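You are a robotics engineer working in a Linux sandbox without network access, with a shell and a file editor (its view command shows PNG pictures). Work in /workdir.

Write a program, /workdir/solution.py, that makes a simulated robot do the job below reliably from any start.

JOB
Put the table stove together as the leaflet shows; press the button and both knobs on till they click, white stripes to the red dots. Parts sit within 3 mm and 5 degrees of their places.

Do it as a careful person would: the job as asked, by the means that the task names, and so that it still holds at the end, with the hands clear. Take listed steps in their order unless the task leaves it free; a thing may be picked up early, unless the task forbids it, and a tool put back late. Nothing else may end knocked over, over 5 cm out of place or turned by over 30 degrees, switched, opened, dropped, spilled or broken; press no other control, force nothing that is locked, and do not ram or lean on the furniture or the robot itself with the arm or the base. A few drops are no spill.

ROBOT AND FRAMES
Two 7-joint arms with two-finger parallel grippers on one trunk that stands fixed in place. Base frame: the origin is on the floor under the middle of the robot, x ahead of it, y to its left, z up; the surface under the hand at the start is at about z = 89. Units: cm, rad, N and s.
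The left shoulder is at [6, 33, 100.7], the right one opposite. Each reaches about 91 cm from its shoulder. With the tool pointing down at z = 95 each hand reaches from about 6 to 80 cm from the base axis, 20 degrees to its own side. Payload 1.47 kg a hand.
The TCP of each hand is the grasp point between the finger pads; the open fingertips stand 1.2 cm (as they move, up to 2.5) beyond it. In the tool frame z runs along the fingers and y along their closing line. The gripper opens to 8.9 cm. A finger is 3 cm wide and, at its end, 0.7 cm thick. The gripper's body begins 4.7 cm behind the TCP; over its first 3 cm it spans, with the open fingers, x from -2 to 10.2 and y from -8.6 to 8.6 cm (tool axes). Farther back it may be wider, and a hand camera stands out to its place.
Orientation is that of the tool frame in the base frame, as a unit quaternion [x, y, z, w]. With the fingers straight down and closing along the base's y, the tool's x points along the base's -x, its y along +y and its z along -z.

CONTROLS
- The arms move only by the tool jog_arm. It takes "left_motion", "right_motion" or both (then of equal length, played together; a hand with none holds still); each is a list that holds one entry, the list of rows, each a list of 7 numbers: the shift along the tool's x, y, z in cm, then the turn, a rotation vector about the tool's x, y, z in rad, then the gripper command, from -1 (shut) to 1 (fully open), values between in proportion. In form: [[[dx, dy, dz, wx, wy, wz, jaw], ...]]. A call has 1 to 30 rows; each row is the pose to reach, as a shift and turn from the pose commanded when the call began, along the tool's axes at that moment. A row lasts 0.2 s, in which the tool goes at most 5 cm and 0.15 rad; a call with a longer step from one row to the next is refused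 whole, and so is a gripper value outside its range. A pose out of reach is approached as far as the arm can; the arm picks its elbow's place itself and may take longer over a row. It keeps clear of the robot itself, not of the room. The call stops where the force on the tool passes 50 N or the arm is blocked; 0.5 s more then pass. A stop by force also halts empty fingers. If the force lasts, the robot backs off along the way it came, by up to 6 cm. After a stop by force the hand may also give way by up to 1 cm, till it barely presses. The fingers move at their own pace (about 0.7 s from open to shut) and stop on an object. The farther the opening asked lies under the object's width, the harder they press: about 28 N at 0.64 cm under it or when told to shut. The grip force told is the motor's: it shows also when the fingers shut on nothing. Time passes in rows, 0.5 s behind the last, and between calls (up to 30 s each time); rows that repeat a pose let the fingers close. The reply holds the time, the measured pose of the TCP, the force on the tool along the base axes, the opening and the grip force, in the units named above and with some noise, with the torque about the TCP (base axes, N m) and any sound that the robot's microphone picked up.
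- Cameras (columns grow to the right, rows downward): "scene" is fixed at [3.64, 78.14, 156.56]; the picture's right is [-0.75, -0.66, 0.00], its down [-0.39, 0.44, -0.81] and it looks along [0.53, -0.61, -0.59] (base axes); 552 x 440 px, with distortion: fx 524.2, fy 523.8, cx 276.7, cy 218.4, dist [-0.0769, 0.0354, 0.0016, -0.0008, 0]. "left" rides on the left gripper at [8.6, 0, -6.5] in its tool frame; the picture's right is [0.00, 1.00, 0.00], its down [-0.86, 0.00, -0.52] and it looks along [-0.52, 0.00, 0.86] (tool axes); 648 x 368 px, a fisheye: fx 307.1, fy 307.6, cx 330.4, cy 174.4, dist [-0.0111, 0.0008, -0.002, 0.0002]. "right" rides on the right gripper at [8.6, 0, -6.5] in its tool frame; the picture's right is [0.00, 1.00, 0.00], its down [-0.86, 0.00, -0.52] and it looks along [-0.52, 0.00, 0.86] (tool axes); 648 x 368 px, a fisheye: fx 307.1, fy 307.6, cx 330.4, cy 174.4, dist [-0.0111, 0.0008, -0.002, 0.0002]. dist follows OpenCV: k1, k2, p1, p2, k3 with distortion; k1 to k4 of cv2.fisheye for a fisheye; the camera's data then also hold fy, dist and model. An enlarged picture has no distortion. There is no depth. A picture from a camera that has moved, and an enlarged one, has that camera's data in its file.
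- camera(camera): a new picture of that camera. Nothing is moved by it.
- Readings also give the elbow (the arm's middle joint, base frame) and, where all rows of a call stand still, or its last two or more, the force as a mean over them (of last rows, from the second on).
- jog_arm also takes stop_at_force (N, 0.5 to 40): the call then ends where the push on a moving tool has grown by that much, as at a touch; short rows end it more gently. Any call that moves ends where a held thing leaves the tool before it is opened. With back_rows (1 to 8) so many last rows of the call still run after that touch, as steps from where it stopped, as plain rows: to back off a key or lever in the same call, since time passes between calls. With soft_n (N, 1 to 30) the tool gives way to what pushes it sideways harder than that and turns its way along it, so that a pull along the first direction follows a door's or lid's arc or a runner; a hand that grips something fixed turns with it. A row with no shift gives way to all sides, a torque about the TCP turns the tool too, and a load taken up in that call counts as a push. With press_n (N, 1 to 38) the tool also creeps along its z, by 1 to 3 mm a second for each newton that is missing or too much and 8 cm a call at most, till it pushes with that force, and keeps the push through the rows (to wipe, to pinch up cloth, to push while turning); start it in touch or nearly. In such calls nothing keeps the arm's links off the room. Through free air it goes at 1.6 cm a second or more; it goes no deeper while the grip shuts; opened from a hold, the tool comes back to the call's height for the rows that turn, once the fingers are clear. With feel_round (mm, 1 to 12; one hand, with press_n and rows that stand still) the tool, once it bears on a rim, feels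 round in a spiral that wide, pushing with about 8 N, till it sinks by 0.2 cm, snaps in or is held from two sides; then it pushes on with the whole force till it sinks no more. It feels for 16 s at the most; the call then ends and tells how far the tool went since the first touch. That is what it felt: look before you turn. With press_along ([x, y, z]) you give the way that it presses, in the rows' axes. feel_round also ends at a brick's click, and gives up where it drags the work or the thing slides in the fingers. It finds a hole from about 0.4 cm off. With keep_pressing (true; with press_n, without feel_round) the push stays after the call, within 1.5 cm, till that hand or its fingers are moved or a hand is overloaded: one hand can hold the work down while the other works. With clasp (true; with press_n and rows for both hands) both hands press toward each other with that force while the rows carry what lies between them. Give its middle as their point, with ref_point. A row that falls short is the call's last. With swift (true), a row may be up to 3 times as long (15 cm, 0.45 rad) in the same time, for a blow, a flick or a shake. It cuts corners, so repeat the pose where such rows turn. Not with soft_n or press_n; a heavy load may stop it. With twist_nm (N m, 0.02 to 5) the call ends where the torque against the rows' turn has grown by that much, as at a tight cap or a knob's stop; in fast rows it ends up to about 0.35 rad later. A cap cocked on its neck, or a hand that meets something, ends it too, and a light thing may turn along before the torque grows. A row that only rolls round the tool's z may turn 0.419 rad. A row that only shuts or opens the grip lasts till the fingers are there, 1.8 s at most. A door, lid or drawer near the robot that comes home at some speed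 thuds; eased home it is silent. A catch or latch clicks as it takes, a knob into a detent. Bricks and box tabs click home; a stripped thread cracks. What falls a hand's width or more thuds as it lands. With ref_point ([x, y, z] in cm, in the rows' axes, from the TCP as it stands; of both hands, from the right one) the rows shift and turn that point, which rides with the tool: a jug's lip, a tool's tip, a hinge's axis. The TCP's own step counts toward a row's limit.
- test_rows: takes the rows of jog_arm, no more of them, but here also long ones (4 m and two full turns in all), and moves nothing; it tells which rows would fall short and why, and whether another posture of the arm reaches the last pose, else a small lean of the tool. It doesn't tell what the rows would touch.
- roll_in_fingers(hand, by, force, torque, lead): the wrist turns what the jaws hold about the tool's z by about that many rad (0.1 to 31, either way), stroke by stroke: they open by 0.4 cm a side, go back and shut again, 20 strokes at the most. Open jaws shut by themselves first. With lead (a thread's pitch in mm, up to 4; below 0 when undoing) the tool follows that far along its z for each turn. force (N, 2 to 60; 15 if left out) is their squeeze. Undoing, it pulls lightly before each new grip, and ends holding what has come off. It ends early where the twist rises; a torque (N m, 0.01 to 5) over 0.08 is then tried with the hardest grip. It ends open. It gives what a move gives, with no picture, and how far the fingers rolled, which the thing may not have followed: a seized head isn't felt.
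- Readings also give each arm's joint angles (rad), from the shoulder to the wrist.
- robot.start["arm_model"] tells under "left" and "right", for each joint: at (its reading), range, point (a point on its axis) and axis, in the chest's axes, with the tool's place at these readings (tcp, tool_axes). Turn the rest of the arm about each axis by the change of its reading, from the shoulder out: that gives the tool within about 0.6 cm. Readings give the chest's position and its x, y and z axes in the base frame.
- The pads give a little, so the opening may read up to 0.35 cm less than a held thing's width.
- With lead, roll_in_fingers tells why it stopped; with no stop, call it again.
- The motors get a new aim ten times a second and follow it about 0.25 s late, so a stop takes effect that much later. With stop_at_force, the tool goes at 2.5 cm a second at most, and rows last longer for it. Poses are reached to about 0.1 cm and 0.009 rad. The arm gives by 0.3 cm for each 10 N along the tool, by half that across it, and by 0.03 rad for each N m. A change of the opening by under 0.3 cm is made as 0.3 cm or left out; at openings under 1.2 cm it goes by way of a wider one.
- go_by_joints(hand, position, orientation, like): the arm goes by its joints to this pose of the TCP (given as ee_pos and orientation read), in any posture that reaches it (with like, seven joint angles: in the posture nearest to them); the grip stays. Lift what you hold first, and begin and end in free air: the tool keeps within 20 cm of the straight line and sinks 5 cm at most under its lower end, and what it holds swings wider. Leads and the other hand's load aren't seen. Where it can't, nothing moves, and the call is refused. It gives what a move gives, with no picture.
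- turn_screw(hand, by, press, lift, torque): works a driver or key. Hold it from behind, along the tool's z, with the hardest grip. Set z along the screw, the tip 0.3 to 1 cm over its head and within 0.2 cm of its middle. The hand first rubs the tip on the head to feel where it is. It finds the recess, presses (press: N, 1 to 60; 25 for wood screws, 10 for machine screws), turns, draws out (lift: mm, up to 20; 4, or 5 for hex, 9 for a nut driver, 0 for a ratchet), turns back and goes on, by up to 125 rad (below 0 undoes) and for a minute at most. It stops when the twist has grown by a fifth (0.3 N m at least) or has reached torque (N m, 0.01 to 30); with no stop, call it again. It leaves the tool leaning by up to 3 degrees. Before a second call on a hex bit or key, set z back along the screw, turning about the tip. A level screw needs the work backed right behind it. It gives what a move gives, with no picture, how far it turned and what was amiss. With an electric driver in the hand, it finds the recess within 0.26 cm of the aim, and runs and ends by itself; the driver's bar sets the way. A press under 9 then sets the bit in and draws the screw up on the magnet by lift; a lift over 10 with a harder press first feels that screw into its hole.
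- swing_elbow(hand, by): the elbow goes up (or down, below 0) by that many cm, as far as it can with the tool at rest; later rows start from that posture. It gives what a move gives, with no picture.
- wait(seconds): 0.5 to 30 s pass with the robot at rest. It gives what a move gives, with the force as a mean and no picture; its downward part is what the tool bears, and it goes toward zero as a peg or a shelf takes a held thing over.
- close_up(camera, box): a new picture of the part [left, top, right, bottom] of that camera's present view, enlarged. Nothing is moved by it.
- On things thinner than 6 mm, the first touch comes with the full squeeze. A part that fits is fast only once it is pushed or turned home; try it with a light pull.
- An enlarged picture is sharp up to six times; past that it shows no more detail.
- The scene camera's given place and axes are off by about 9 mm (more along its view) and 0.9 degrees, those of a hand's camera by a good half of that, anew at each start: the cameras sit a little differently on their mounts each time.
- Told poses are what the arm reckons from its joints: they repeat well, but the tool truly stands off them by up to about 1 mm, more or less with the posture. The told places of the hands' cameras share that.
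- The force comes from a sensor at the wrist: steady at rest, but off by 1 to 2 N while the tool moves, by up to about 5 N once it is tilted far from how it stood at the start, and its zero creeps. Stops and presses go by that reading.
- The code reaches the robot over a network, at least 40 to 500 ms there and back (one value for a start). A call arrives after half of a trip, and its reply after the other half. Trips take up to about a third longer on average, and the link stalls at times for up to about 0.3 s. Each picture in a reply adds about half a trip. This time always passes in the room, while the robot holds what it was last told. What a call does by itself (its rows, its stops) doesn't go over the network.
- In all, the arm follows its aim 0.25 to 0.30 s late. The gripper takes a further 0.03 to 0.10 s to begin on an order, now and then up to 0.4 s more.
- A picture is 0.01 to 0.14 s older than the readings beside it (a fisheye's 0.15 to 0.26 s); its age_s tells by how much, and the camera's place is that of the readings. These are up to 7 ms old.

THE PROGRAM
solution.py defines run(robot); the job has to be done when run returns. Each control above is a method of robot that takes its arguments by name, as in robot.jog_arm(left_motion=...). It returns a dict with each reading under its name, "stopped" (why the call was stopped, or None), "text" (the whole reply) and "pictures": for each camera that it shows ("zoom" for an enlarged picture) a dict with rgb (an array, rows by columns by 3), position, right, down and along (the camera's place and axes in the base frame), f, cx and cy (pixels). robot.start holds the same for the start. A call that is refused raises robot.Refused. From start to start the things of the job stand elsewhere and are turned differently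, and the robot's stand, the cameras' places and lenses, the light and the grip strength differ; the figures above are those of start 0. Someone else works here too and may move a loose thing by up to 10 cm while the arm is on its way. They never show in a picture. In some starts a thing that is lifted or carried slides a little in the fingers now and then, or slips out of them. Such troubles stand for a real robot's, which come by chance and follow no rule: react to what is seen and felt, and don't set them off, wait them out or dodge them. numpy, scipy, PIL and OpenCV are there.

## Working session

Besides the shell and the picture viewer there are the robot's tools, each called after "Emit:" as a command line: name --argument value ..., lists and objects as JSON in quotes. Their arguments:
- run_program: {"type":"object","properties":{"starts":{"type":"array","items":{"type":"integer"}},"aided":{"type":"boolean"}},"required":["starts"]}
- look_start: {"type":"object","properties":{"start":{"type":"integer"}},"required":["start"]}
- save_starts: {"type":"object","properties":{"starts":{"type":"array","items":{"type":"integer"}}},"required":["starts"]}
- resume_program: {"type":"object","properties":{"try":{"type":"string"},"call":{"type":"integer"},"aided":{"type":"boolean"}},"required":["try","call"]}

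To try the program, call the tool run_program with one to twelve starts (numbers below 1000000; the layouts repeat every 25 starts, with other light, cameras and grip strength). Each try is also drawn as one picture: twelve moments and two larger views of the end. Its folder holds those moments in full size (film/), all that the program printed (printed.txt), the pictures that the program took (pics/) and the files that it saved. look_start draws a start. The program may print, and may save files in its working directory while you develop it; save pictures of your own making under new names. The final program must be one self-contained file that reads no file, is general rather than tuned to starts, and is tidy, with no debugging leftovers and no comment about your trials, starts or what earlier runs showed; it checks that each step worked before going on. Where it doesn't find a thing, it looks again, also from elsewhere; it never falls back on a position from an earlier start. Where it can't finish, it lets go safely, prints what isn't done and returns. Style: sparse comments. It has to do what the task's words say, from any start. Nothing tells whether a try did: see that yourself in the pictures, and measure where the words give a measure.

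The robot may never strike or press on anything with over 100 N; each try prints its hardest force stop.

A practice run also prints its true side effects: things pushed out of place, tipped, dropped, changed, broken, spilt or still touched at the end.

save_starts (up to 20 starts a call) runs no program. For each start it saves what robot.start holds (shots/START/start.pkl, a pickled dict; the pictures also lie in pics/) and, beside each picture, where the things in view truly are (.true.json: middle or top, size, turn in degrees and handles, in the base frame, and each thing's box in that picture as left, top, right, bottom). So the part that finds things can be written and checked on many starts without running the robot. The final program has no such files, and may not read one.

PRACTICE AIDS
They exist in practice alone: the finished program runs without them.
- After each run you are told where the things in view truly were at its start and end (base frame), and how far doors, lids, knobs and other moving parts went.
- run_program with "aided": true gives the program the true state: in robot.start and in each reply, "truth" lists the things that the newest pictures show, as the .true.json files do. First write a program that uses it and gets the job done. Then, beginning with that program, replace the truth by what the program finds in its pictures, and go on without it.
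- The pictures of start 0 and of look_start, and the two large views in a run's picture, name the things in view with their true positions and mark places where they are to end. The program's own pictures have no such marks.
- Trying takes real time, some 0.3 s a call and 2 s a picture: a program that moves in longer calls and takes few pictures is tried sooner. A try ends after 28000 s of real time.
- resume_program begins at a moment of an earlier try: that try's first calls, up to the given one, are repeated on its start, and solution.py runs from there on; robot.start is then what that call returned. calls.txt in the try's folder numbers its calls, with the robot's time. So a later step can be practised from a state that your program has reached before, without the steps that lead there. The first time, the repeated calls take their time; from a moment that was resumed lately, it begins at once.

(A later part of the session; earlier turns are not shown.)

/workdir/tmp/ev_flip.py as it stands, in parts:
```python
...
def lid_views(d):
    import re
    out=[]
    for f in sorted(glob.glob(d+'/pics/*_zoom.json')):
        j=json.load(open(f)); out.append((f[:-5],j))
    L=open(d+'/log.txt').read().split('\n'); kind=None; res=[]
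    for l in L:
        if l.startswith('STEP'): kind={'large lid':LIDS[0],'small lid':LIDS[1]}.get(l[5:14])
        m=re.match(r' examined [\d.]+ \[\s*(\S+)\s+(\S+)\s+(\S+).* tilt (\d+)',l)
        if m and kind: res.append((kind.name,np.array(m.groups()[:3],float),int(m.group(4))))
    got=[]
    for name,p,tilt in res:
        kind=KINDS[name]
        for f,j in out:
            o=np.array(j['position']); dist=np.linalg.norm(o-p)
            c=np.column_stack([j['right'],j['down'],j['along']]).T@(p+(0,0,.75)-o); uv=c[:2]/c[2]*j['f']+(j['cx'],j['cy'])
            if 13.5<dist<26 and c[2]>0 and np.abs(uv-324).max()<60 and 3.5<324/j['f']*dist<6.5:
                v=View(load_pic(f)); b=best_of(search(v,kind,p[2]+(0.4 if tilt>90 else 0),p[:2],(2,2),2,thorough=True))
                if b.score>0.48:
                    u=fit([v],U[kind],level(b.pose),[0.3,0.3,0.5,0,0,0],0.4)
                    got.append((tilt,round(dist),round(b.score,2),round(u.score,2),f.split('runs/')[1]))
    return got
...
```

View /workdir/tmp/m.png

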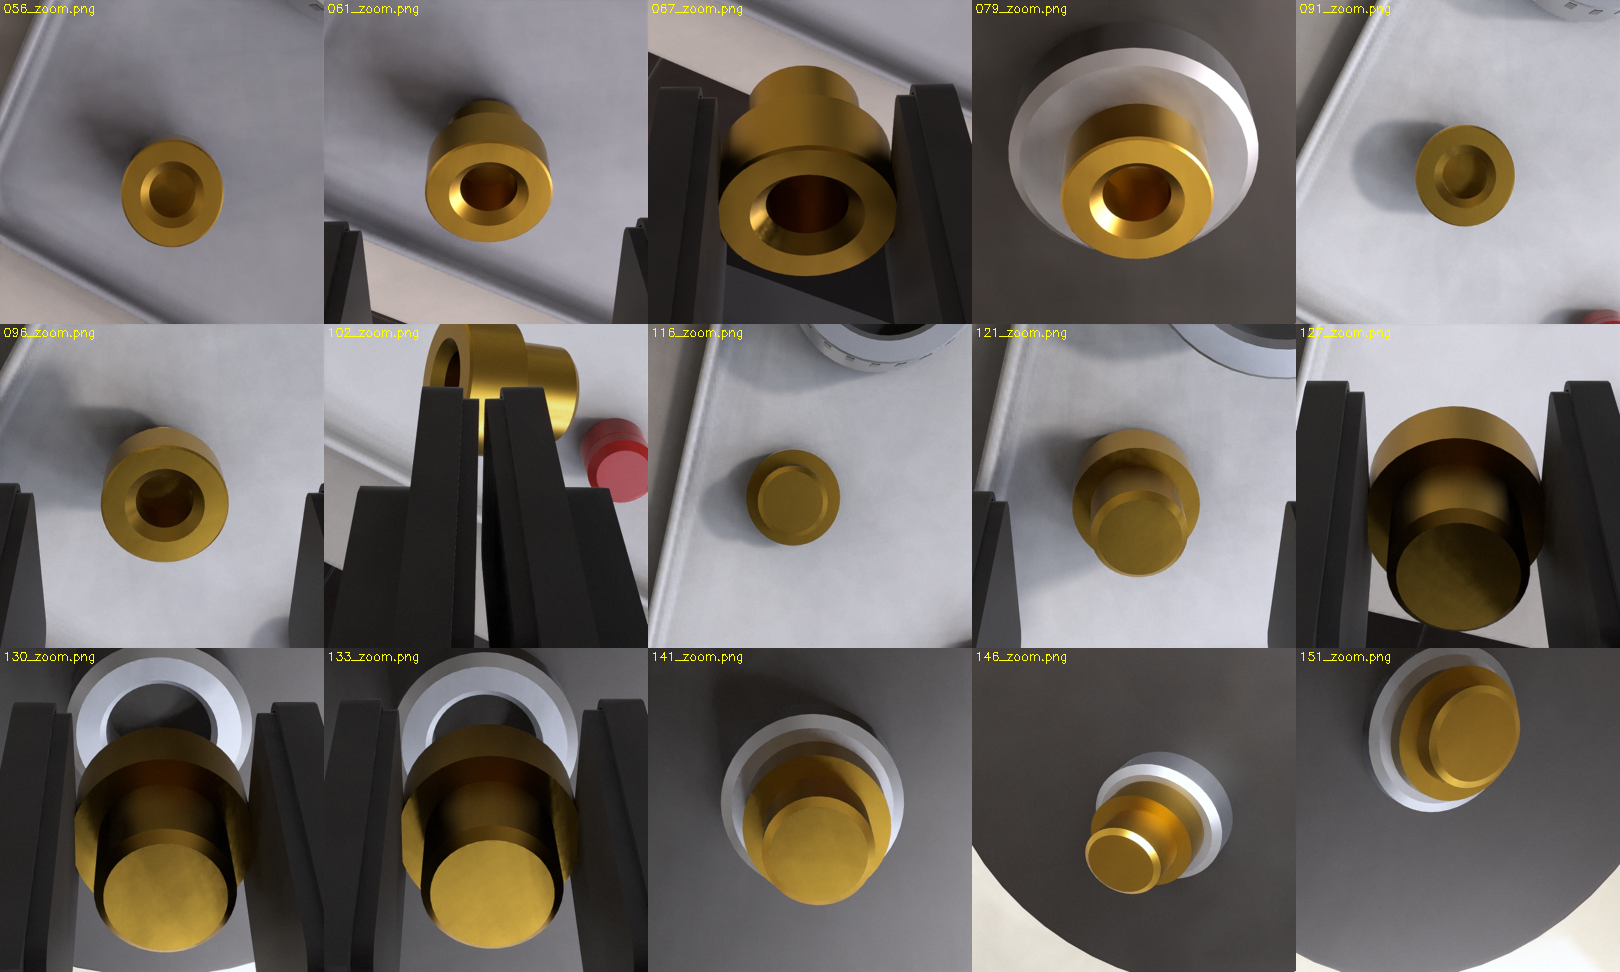

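Emit:
run_program --starts '[22,23,24]'

```text
start 22: the program ran to its end; ended at 660 s after 378 calls; force stops 0; side effects: none; picture: runs/031_start22/film.png
truly, at the start (base frame, cm): table stove middle [66.3, 9.2, 92.6], turned -81.0 degrees; brass mixing tube middle [57.0, 47.5, 90.5], turned -90.0 degrees; large burner crown middle [64.5, 46.8, 90.9], turned -90.0 degrees; large burner lid middle [64.3, 39.2, 90.1], turned 99.0 degrees; stove grate middle [81.1, 45.3, 91.8], turned -75.0 degrees; brass mixing tube middle [58.9, -16.1, 90.5], turned 116.0 degrees; small burner crown middle [65.6, -19.5, 90.9], turned -88.0 degrees; small burner lid middle [65.9, -29.1, 90.1], turned -88.0 degrees; stove grate middle [87.3, -25.7, 91.8], turned 35.0 degrees; stove knob middle [57.0, 36.5, 90.6], turned -90.0 degrees; stove knob middle [58.4, -30.0, 90.6], turned -88.0 degrees; igniter button middle [58.2, -24.2, 90.1], turned -88.0 degrees
truly, at the end (base frame, cm): table stove middle [66.3, 9.2, 92.6], turned -81.0 degrees; large burner crown middle [67.1, 19.2, 96.5], turned -157.0 degrees; large burner lid middle [67.2, 19.2, 98.1], turned 119.0 degrees; stove grate middle [67.2, 19.2, 97.6], turned -81.0 degrees; small burner crown middle [70.0, -0.1, 96.5], turned -155.0 degrees; small burner lid middle [70.0, -0.1, 98.1], turned -20.0 degrees; stove grate middle [70.1, -0.1, 97.6], turned 8.0 degrees; stove knob middle [55.5, 13.1, 96.2], turned -82.0 degrees; stove knob middle [57.1, 2.4, 96.2], turned -82.0 degrees; igniter button middle [54.2, 21.6, 95.8], turned -64.0 degrees; grey stove parts tray middle [70.5, 42.0, 89.5], turned -90.0 degrees; white stove parts tray middle [71.7, -24.1, 89.5], turned -88.0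 degrees
All parts are on.

start 23: the program ran to its end; ended at 561 s after 359 calls; force stops 0; side effects: none; picture: runs/031_start23/film.png
truly, at the start (base frame, cm): table stove middle [57.1, 0.2, 92.6], turned -93.0 degrees; brass mixing tube middle [48.4, 39.0, 90.5], turned -92.0 degrees; large burner crown middle [55.9, 38.0, 90.9], turned -92.0 degrees; large burner lid middle [58.0, 29.7, 90.1], turned -35.0 degrees; stove grate middle [75.3, 36.2, 91.8], turned -64.0 degrees; brass mixing tube middle [47.3, -26.9, 90.5], turned -17.0 degrees; small burner crown middle [54.9, -28.3, 90.9], turned -9.0 degrees; small burner lid middle [54.7, -39.6, 90.1], turned -89.0 degrees; stove grate middle [76.3, -37.0, 91.8], turned -36.0 degrees; stove knob middle [48.1, 28.0, 90.6], turned -92.0 degrees; stove knob middle [47.2, -40.5, 90.6], turned -89.0 degrees; igniter button middle [47.1, -34.7, 90.1], turned -89.0 degrees; grey stove parts tray middle [61.8, 33.1, 89.5], turned -92.0 degrees; white stove parts tray middle [60.6, -34.7, 89.5], turned -89.0 degrees
truly, at the end (base frame, cm): table stove middle [57.1, 0.2, 92.6], turned -93.0 degrees; large burner crown middle [59.9, 9.9, 96.5], turned -125.0 degrees; large burner lid middle [59.9, 9.9, 98.1], turned 22.0 degrees; stove grate middle [59.9, 9.9, 97.6], turned -93.0 degrees; small burner crown middle [59.0, -9.7, 96.5], turned 19.0 degrees; small burner lid middle [58.9, -9.7, 98.1], turned -16.0 degrees; stove grate middle [58.9, -9.8, 97.6], turned -3.0 degrees; stove knob middle [47.3, 6.1, 96.2], turned -93.0 degrees; stove knob middle [46.7, -4.7, 96.2], turned -93.0 degrees; igniter button middle [47.7, 14.7, 95.8], turned -78.0 degrees; grey stove parts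 tray middle [61.8, 33.1, 89.5], turned -92.0 degrees; white stove parts tray middle [60.6, -34.7, 89.5], turned -89.0 degrees
All parts are on.

start 24: the program ran to its end; ended at 672 s after 368 calls; force stops 0; side effects: none; picture: runs/031_start24/film.png
truly, at the start (base frame, cm): table stove middle [66.8, 10.1, 92.6], turned -92.0 degrees; brass mixing tube middle [52.2, 47.5, 90.5], turned -89.0 degrees; large burner crown middle [59.7, 46.9, 90.9], turned -89.0 degrees; large burner lid middle [59.9, 37.3, 90.1], turned -89.0 degrees; stove grate middle [82.1, 42.3, 91.8], turned 177.0 degrees; brass mixing tube middle [53.3, -20.6, 90.5], turned -94.0 degrees; small burner crown middle [60.8, -21.8, 90.9], turned -94.0 degrees; small burner lid middle [60.2, -31.4, 90.1], turned -94.0 degrees; stove grate middle [82.1, -27.6, 91.8], turned 153.0 degrees; stove knob middle [52.4, 36.5, 90.6], turned -89.0 degrees; stove knob middle [52.6, -31.6, 90.6], turned -94.0 degrees; igniter button middle [53.0, -25.8, 90.1], turned -94.0 degrees; white stove parts tray middle [66.5, -27.0, 89.5], turned -93.0 degrees
truly, at the end (base frame, cm): table stove middle [66.8, 10.1, 92.6], turned -92.0 degrees; large burner crown middle [69.5, 19.8, 96.5], turned -121.0 degrees; large burner lid middle [69.5, 19.8, 98.1], turned 14.0 degrees; stove grate middle [69.5, 19.9, 97.6], turned 178.0 degrees; small burner crown middle [68.7, 0.2, 96.5], turned -81.0 degrees; small burner lid middle [68.7, 0.3, 98.1], turned -21.0 degrees; stove grate middle [68.8, 0.2, 97.6], turned 177.0 degrees; stove knob middle [57.0, 15.9, 96.2], turned -93.0 degrees; stove knob middle [56.5, 5.2, 96.2], turned -92.0 degrees; igniter button middle [57.3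, 24.6, 95.8], turned -67.0 degrees; grey stove parts tray middle [65.8, 42.2, 89.5], turned -89.0 degrees; white stove parts tray middle [66.5, -27.0, 89.5], turned -93.0 degrees
truly, parts that move: window handle turns from 0 (shut) to 90 (open) degrees: 0 at the start, 0 to 0 on the way, 0 at the end
tube on the stove's right: the grip is 0.0 cm wide
All parts are on.
```

View /workdir/runs/030_start18/film.png

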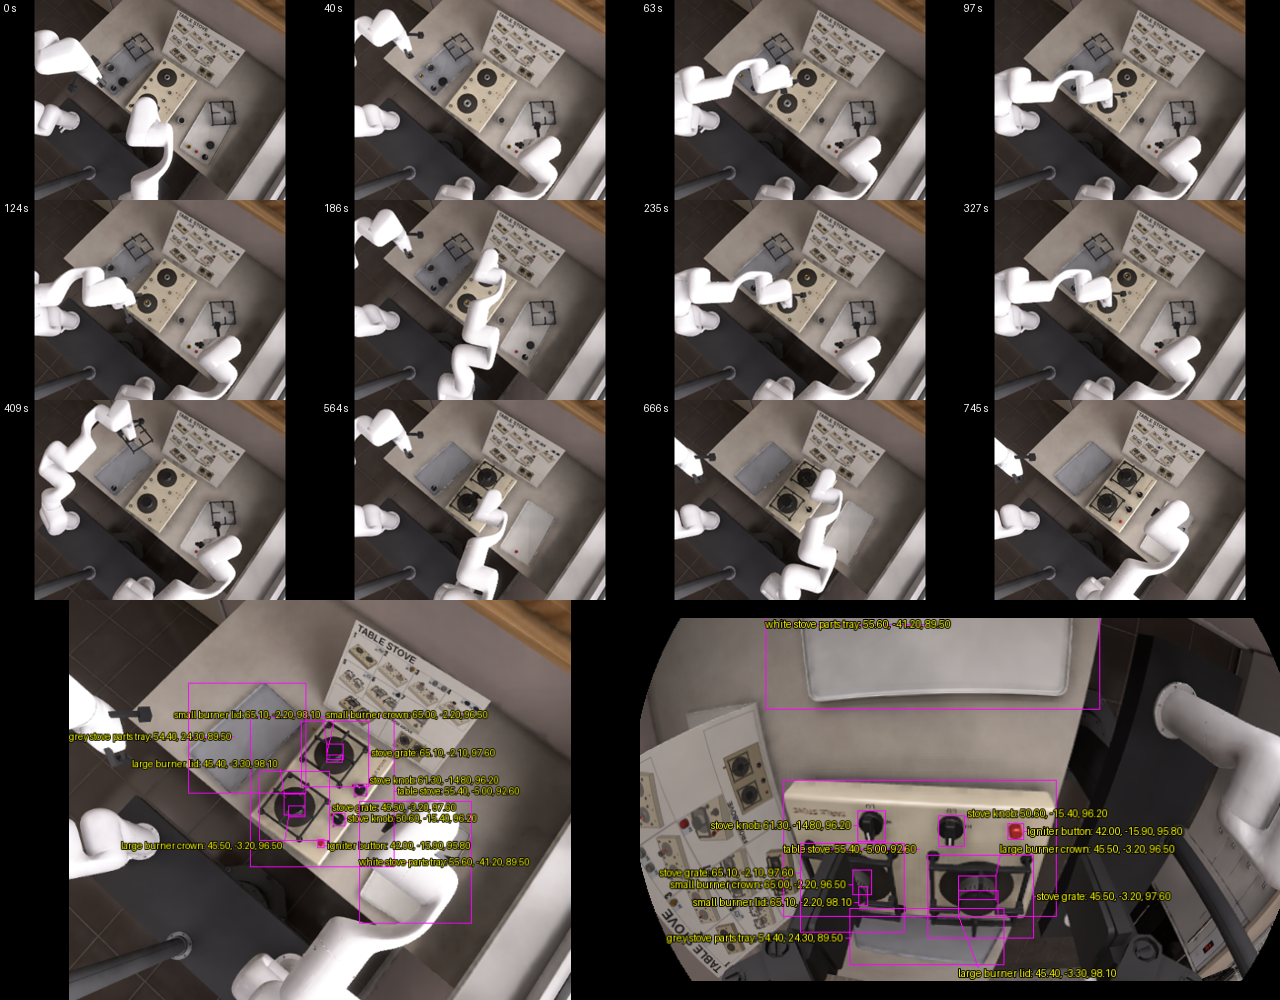

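```bash
cd /workdir; for f in runs/0{1[0-7],2[0-9]}_*/log.txt; do if ! grep -q INJECT $f; then grep -H -A3 -E "TROUBLE.* w 0\.[0-2]" $f | grep -v "^--" | sed 's/runs\///; s/\/log.txt//' | cut -c1-150; fi; done; echo; cat runs/0{1[0-7],2[0-9]}_*/log.txt | grep " held " | awk '{gsub(/\[|\]/," "); x=$4;z=$6; if (x>0.25||x<-0.25||z>0.25||z<-0.25) print}' | cut -c1-150 | head -40
```

```text
010_start8:TROUBLE at call 144 [ 59.15  33.35 101.71] w 0.0
010_start8-       large burner lid [57.7, 30.7, 90.2] -82.0 1
010_start8-       small burner lid [59.5, -33.8, 90.1] -90.0 0
010_start8-       large burner lid [57.7, 30.7, 90.2] -82.0 1
014_start60:TROUBLE at call 114 [ 58.4   47.32 101.7 ] w 0.0
014_start60-Traceback (most recent call last):
014_start60-  File "solution.py", line 1140, in do
014_start60-    self.carry(plan)
014_start77:TROUBLE at call 52 [ 40.95  49.51 101.23] w 0.0
014_start77-Traceback (most recent call last):
014_start77-  File "solution.py", line 1140, in do
014_start77-    self.carry(plan)
028_start140:TROUBLE at call 325 [ 50.35 -32.79  96.2 ] w 0.0
028_start140-       stove grate [73.5, 35.5, 91.8] 70.0 2
028_start140-       stove grate [54.9, -34.5, 92.4] -107.0 177
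028_start140-       stove grate [73.5, 35.5, 91.8] 70.0 2
028_start140:TROUBLE at call 362 [ 56.34 -29.67  95.99] w 0.0
028_start140-       stove grate [73.5, 35.5, 91.8] 70.0 2
028_start140-       stove grate [54.9, -34.5, 92.4] -107.0 177
028_start140-       stove grate [73.5, 35.5, 91.8] 70.0 2
028_start140:TROUBLE at call 385 [ 50.32 -32.83  96.12] w 0.0
028_start140-       stove grate [73.5, 35.5, 91.8] 70.0 2
028_start140-       stove grate [54.9, -34.5, 92.4] -107.0 177
028_start140-       stove grate [73.5, 35.5, 91.8] 70.0 2
028_start140:TROUBLE at call 422 [ 56.37 -29.7   95.95] w 0.0
028_start140-       stove grate [73.5, 35.5, 91.8] 70.0 2
028_start140-       stove grate [54.9, -34.5, 92.4] -107.0 177
028_start140-       stove grate [73.5, 35.5, 91.8] 70.0 2
028_start140:TROUBLE at call 445 [ 50.38 -32.83  96.18] w 0.0
028_start140-       stove grate [73.5, 35.5, 91.8] 70.0 2
028_start140-       stove grate [54.9, -34.5, 92.4] -107.0 177
028_start140-       stove grate [73.5, 35.5, 91.8] 70.0 2
028_start140:TROUBLE at call 482 [ 56.47 -29.9   95.93] w 0.0
028_start140-       stove grate [73.5, 35.5, 91.8] 70.0 2
028_start140-       stove grate [54.9, -34.5, 92.4] -107.0 177
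028_start140-       stove grate [73.5, 35.5, 91.8] 70.0 2
028_start140:TROUBLE at call 505 [ 50.36 -32.9   96.22] w 0.0
028_start140-       stove grate [73.5, 35.5, 91.8] 70.0 2
028_start140-       stove grate [54.9, -34.5, 92.4] -107.0 177
028_start140-       stove grate [73.5, 35.5, 91.8] 70.0 2
029_start41:TROUBLE at call 247 [ 61.87 -32.48 104.07] w 0.0
029_start41-       stove grate [59.3, 14.9, 97.6] -176.0 0
029_start41-       stove grate [66.5, -33.0, 91.8] 83.0 2
029_start41-       stove grate [59.3, 14.9, 97.6] -176.0 0
029_start42:TROUBLE at call 53 [ 48.49  46.92 101.34] w 0.0
029_start42-       brass mixing tube [47.8, 47.3, 90.5] -69.0 0
029_start42-       brass mixing tube [45.2, -16.6, 90.5] 102.0 0
029_start42-       brass mixing tube [47.8, 47.3, 90.5] -69.0 0

     270 jog_arm  'the left tool went since the first touch:  -0.12, -0.04, -0.44 ', 'stopped in row 8 (left hand): it sank and bears again, or is hel
     271 jog_arm  'the left tool went since the first touch:  -0.11, -0.01, -0.12 ', 'heard: snap', 'stopped in row 8 (left hand): it sank and bears a
     144 jog_arm  'stopped in row 7 (left hand): the held thing left the tool; the commanded pose is now the measured one' 
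large lid on the left: the left hand stopped short: stopped in row 7 (left hand): the held thing left the tool; the commanded pose is now the measured
     300 jog_arm  'the right tool went since the first touch:  -0.09, -0.1, 0.04 ', 'stopped in row 8 (right hand): it sank and bears again, or is hel
 held 0.22 0.71   0.022 -0.006 -0.575 -0.004  0.007 -0.     w 5.41 TRUE d=  0.07  -0.05  -0.085  yaw -30.0 tilt 0
     285 jog_arm  'the right tool went since the first touch:  -0.04, 0.02, -0.61 ', 'heard: snap', 'stopped in row 8 (right hand): it sank and bears 
 held 0.74 0.82  -0.028  0.003 -0.319 -0.002 -0.003  0.005  w 1.21 TRUE d= -0.062  0.072  0.095  yaw 0.0 tilt 0
     281 jog_arm  'the right tool went since the first touch:  -0.02, 0.02, -0.49 ', 'stopped in row 8 (right hand): it sank and bears again, or is he
     284 jog_arm  'the right tool went since the first touch:  -0.06, 0.0, -0.61 ', 'heard: snap', 'stopped in row 8 (right hand): it sank and bears a
     251 jog_arm  'the left tool went since the first touch:  -0.12, -0.03, -0.13 ', 'heard: snap', 'stopped in row 8 (left hand): it sank and bears a
     279 jog_arm  'the left tool went since the first touch:  -0.11, -0.01, -0.13 ', 'heard: snap', 'stopped in row 8 (left hand): it sank and bears a
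     281 jog_arm  'the left tool went since the first touch:  -0.12, 0.05, 0.06 ', 'stopped in row 8 (left hand): it sank and bears again, or is held 
     311 jog_arm  'the right tool went since the first touch:  -0.08, -0.1, 0.06 ', 'stopped in row 8 (right hand): it sank and bears again, or is hel
     114 jog_arm  'stopped in row 7 (left hand): the held thing left the tool; the commanded pose is now the measured one' 
large crown on the left: the left hand stopped short: stopped in row 7 (left hand): the held thing left the tool; the commanded pose is now the measur
<run_path>.Trouble: the left hand stopped short: stopped in row 7 (left hand): the held thing left the tool; the commanded pose is now the measured on
     52 jog_arm  'stopped in row 7 (left hand): the held thing left the tool; the commanded pose is now the measured one' 
tube on the left: the left hand stopped short: stopped in row 7 (left hand): the held thing left the tool; the commanded pose is now the measured one
<run_path>.Trouble: the left hand stopped short: stopped in row 7 (left hand): the held thing left the tool; the commanded pose is now the measured on
     325 jog_arm  'the right tool went since the first touch:  -0.03, 0.02, -0.49 ', 'stopped in row 8 (right hand): it sank and bears again, or is he
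     79 jog_arm  'the left tool went since the first touch:  -0.05, 0.39, -1.24 ', 'stopped in row 8 (left hand): it sank and bears again, or is held 
     172 jog_arm  'the left tool went since the first touch:  0.01, -0.55, -1.33 ', 'stopped in row 8 (left hand): it sank and bears again, or is held
     203 jog_arm  'the right tool went since the first touch:  0.31, -0.43, -1.36 ', 'stopped in row 8 (right hand): it sank and bears again, or is he
     228 jog_arm  'the left tool went since the first touch:  -0.18, 0.53, -0.65 ', 'stopped in row 8 (left hand): it sank and bears again, or is held
     287 jog_arm  'the left tool went since the first touch:  -0.2, 0.0, -0.52 ', 'stopped in row 8 (left hand): it sank and bears again, or is held f
     319 jog_arm  'the right tool went since the first touch:  0.18, 0.33, -0.5 ', 'stopped in row 8 (right hand): it sank and bears again, or is held
     345 jog_arm  'the left tool went since the first touch:  0.2, -0.28, -0.79 ', 'heard: snap', 'stopped in row 8 (left hand): it sank and bears aga
     379 jog_arm  'the right tool went since the first touch:  -0.12, 0.62, -0.68 ', 'stopped in row 8 (right hand): it sank and bears again, or is he
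     408 jog_arm  'the right tool went since the first touch:  0.15, -0.09, -0.67 ', 'heard: snap', 'stopped in row 8 (right hand): it sank and bears 
     60 jog_arm  'the left tool went since the first touch:  0.34, 0.25, -1.19 ', 'stopped in row 8 (left hand): it sank and bears again, or is held f
     88 jog_arm  'the right tool went since the first touch:  0.43, 0.12, -1.02 ', 'stopped in row 8 (right hand): it sank and bears again, or is held
     115 jog_arm  'the left tool went since the first touch:  0.24, -0.04, -0.78 ', 'stopped in row 8 (left hand): it sank and bears again, or is held
     143 jog_arm  'the right tool went since the first touch:  -0.15, -0.51, -1.22 ', 'stopped in row 8 (right hand): it sank and bears again, or is h
     195 jog_arm  'the right tool went since the first touch:  0.05, 0.45, -0.62 ', 'stopped in row 8 (right hand): it sank and bears again, or is hel
     223 jog_arm  'the left tool went since the first touch:  0.26, 0.16, -0.62 ', 'stopped in row 8 (left hand): it sank and bears again, or is held 
     252 jog_arm  'the right tool went since the first touch:  0.35, 0.2, -0.48 ', 'stopped in row 8 (right hand): it sank and bears again, or is held
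 held 0.55 0.97   0.106 -0.031 -0.479  0.002  0.015 -0.004  w 1.2 TRUE d= -0.029  0.115 -0.022  yaw -1.0 tilt 1
 held 0.33 0.87   0.895  0.268  0.268 -0.003  0.032  0.004  w 1.2 TRUE d= -0.189  0.124 -0.165  yaw -5.0 tilt 1
     360 jog_arm  'the right tool went since the first touch:  -0.09, -0.05, 0.06 ', 'stopped in row 8 (right hand): it sank and bears again, or is he
```

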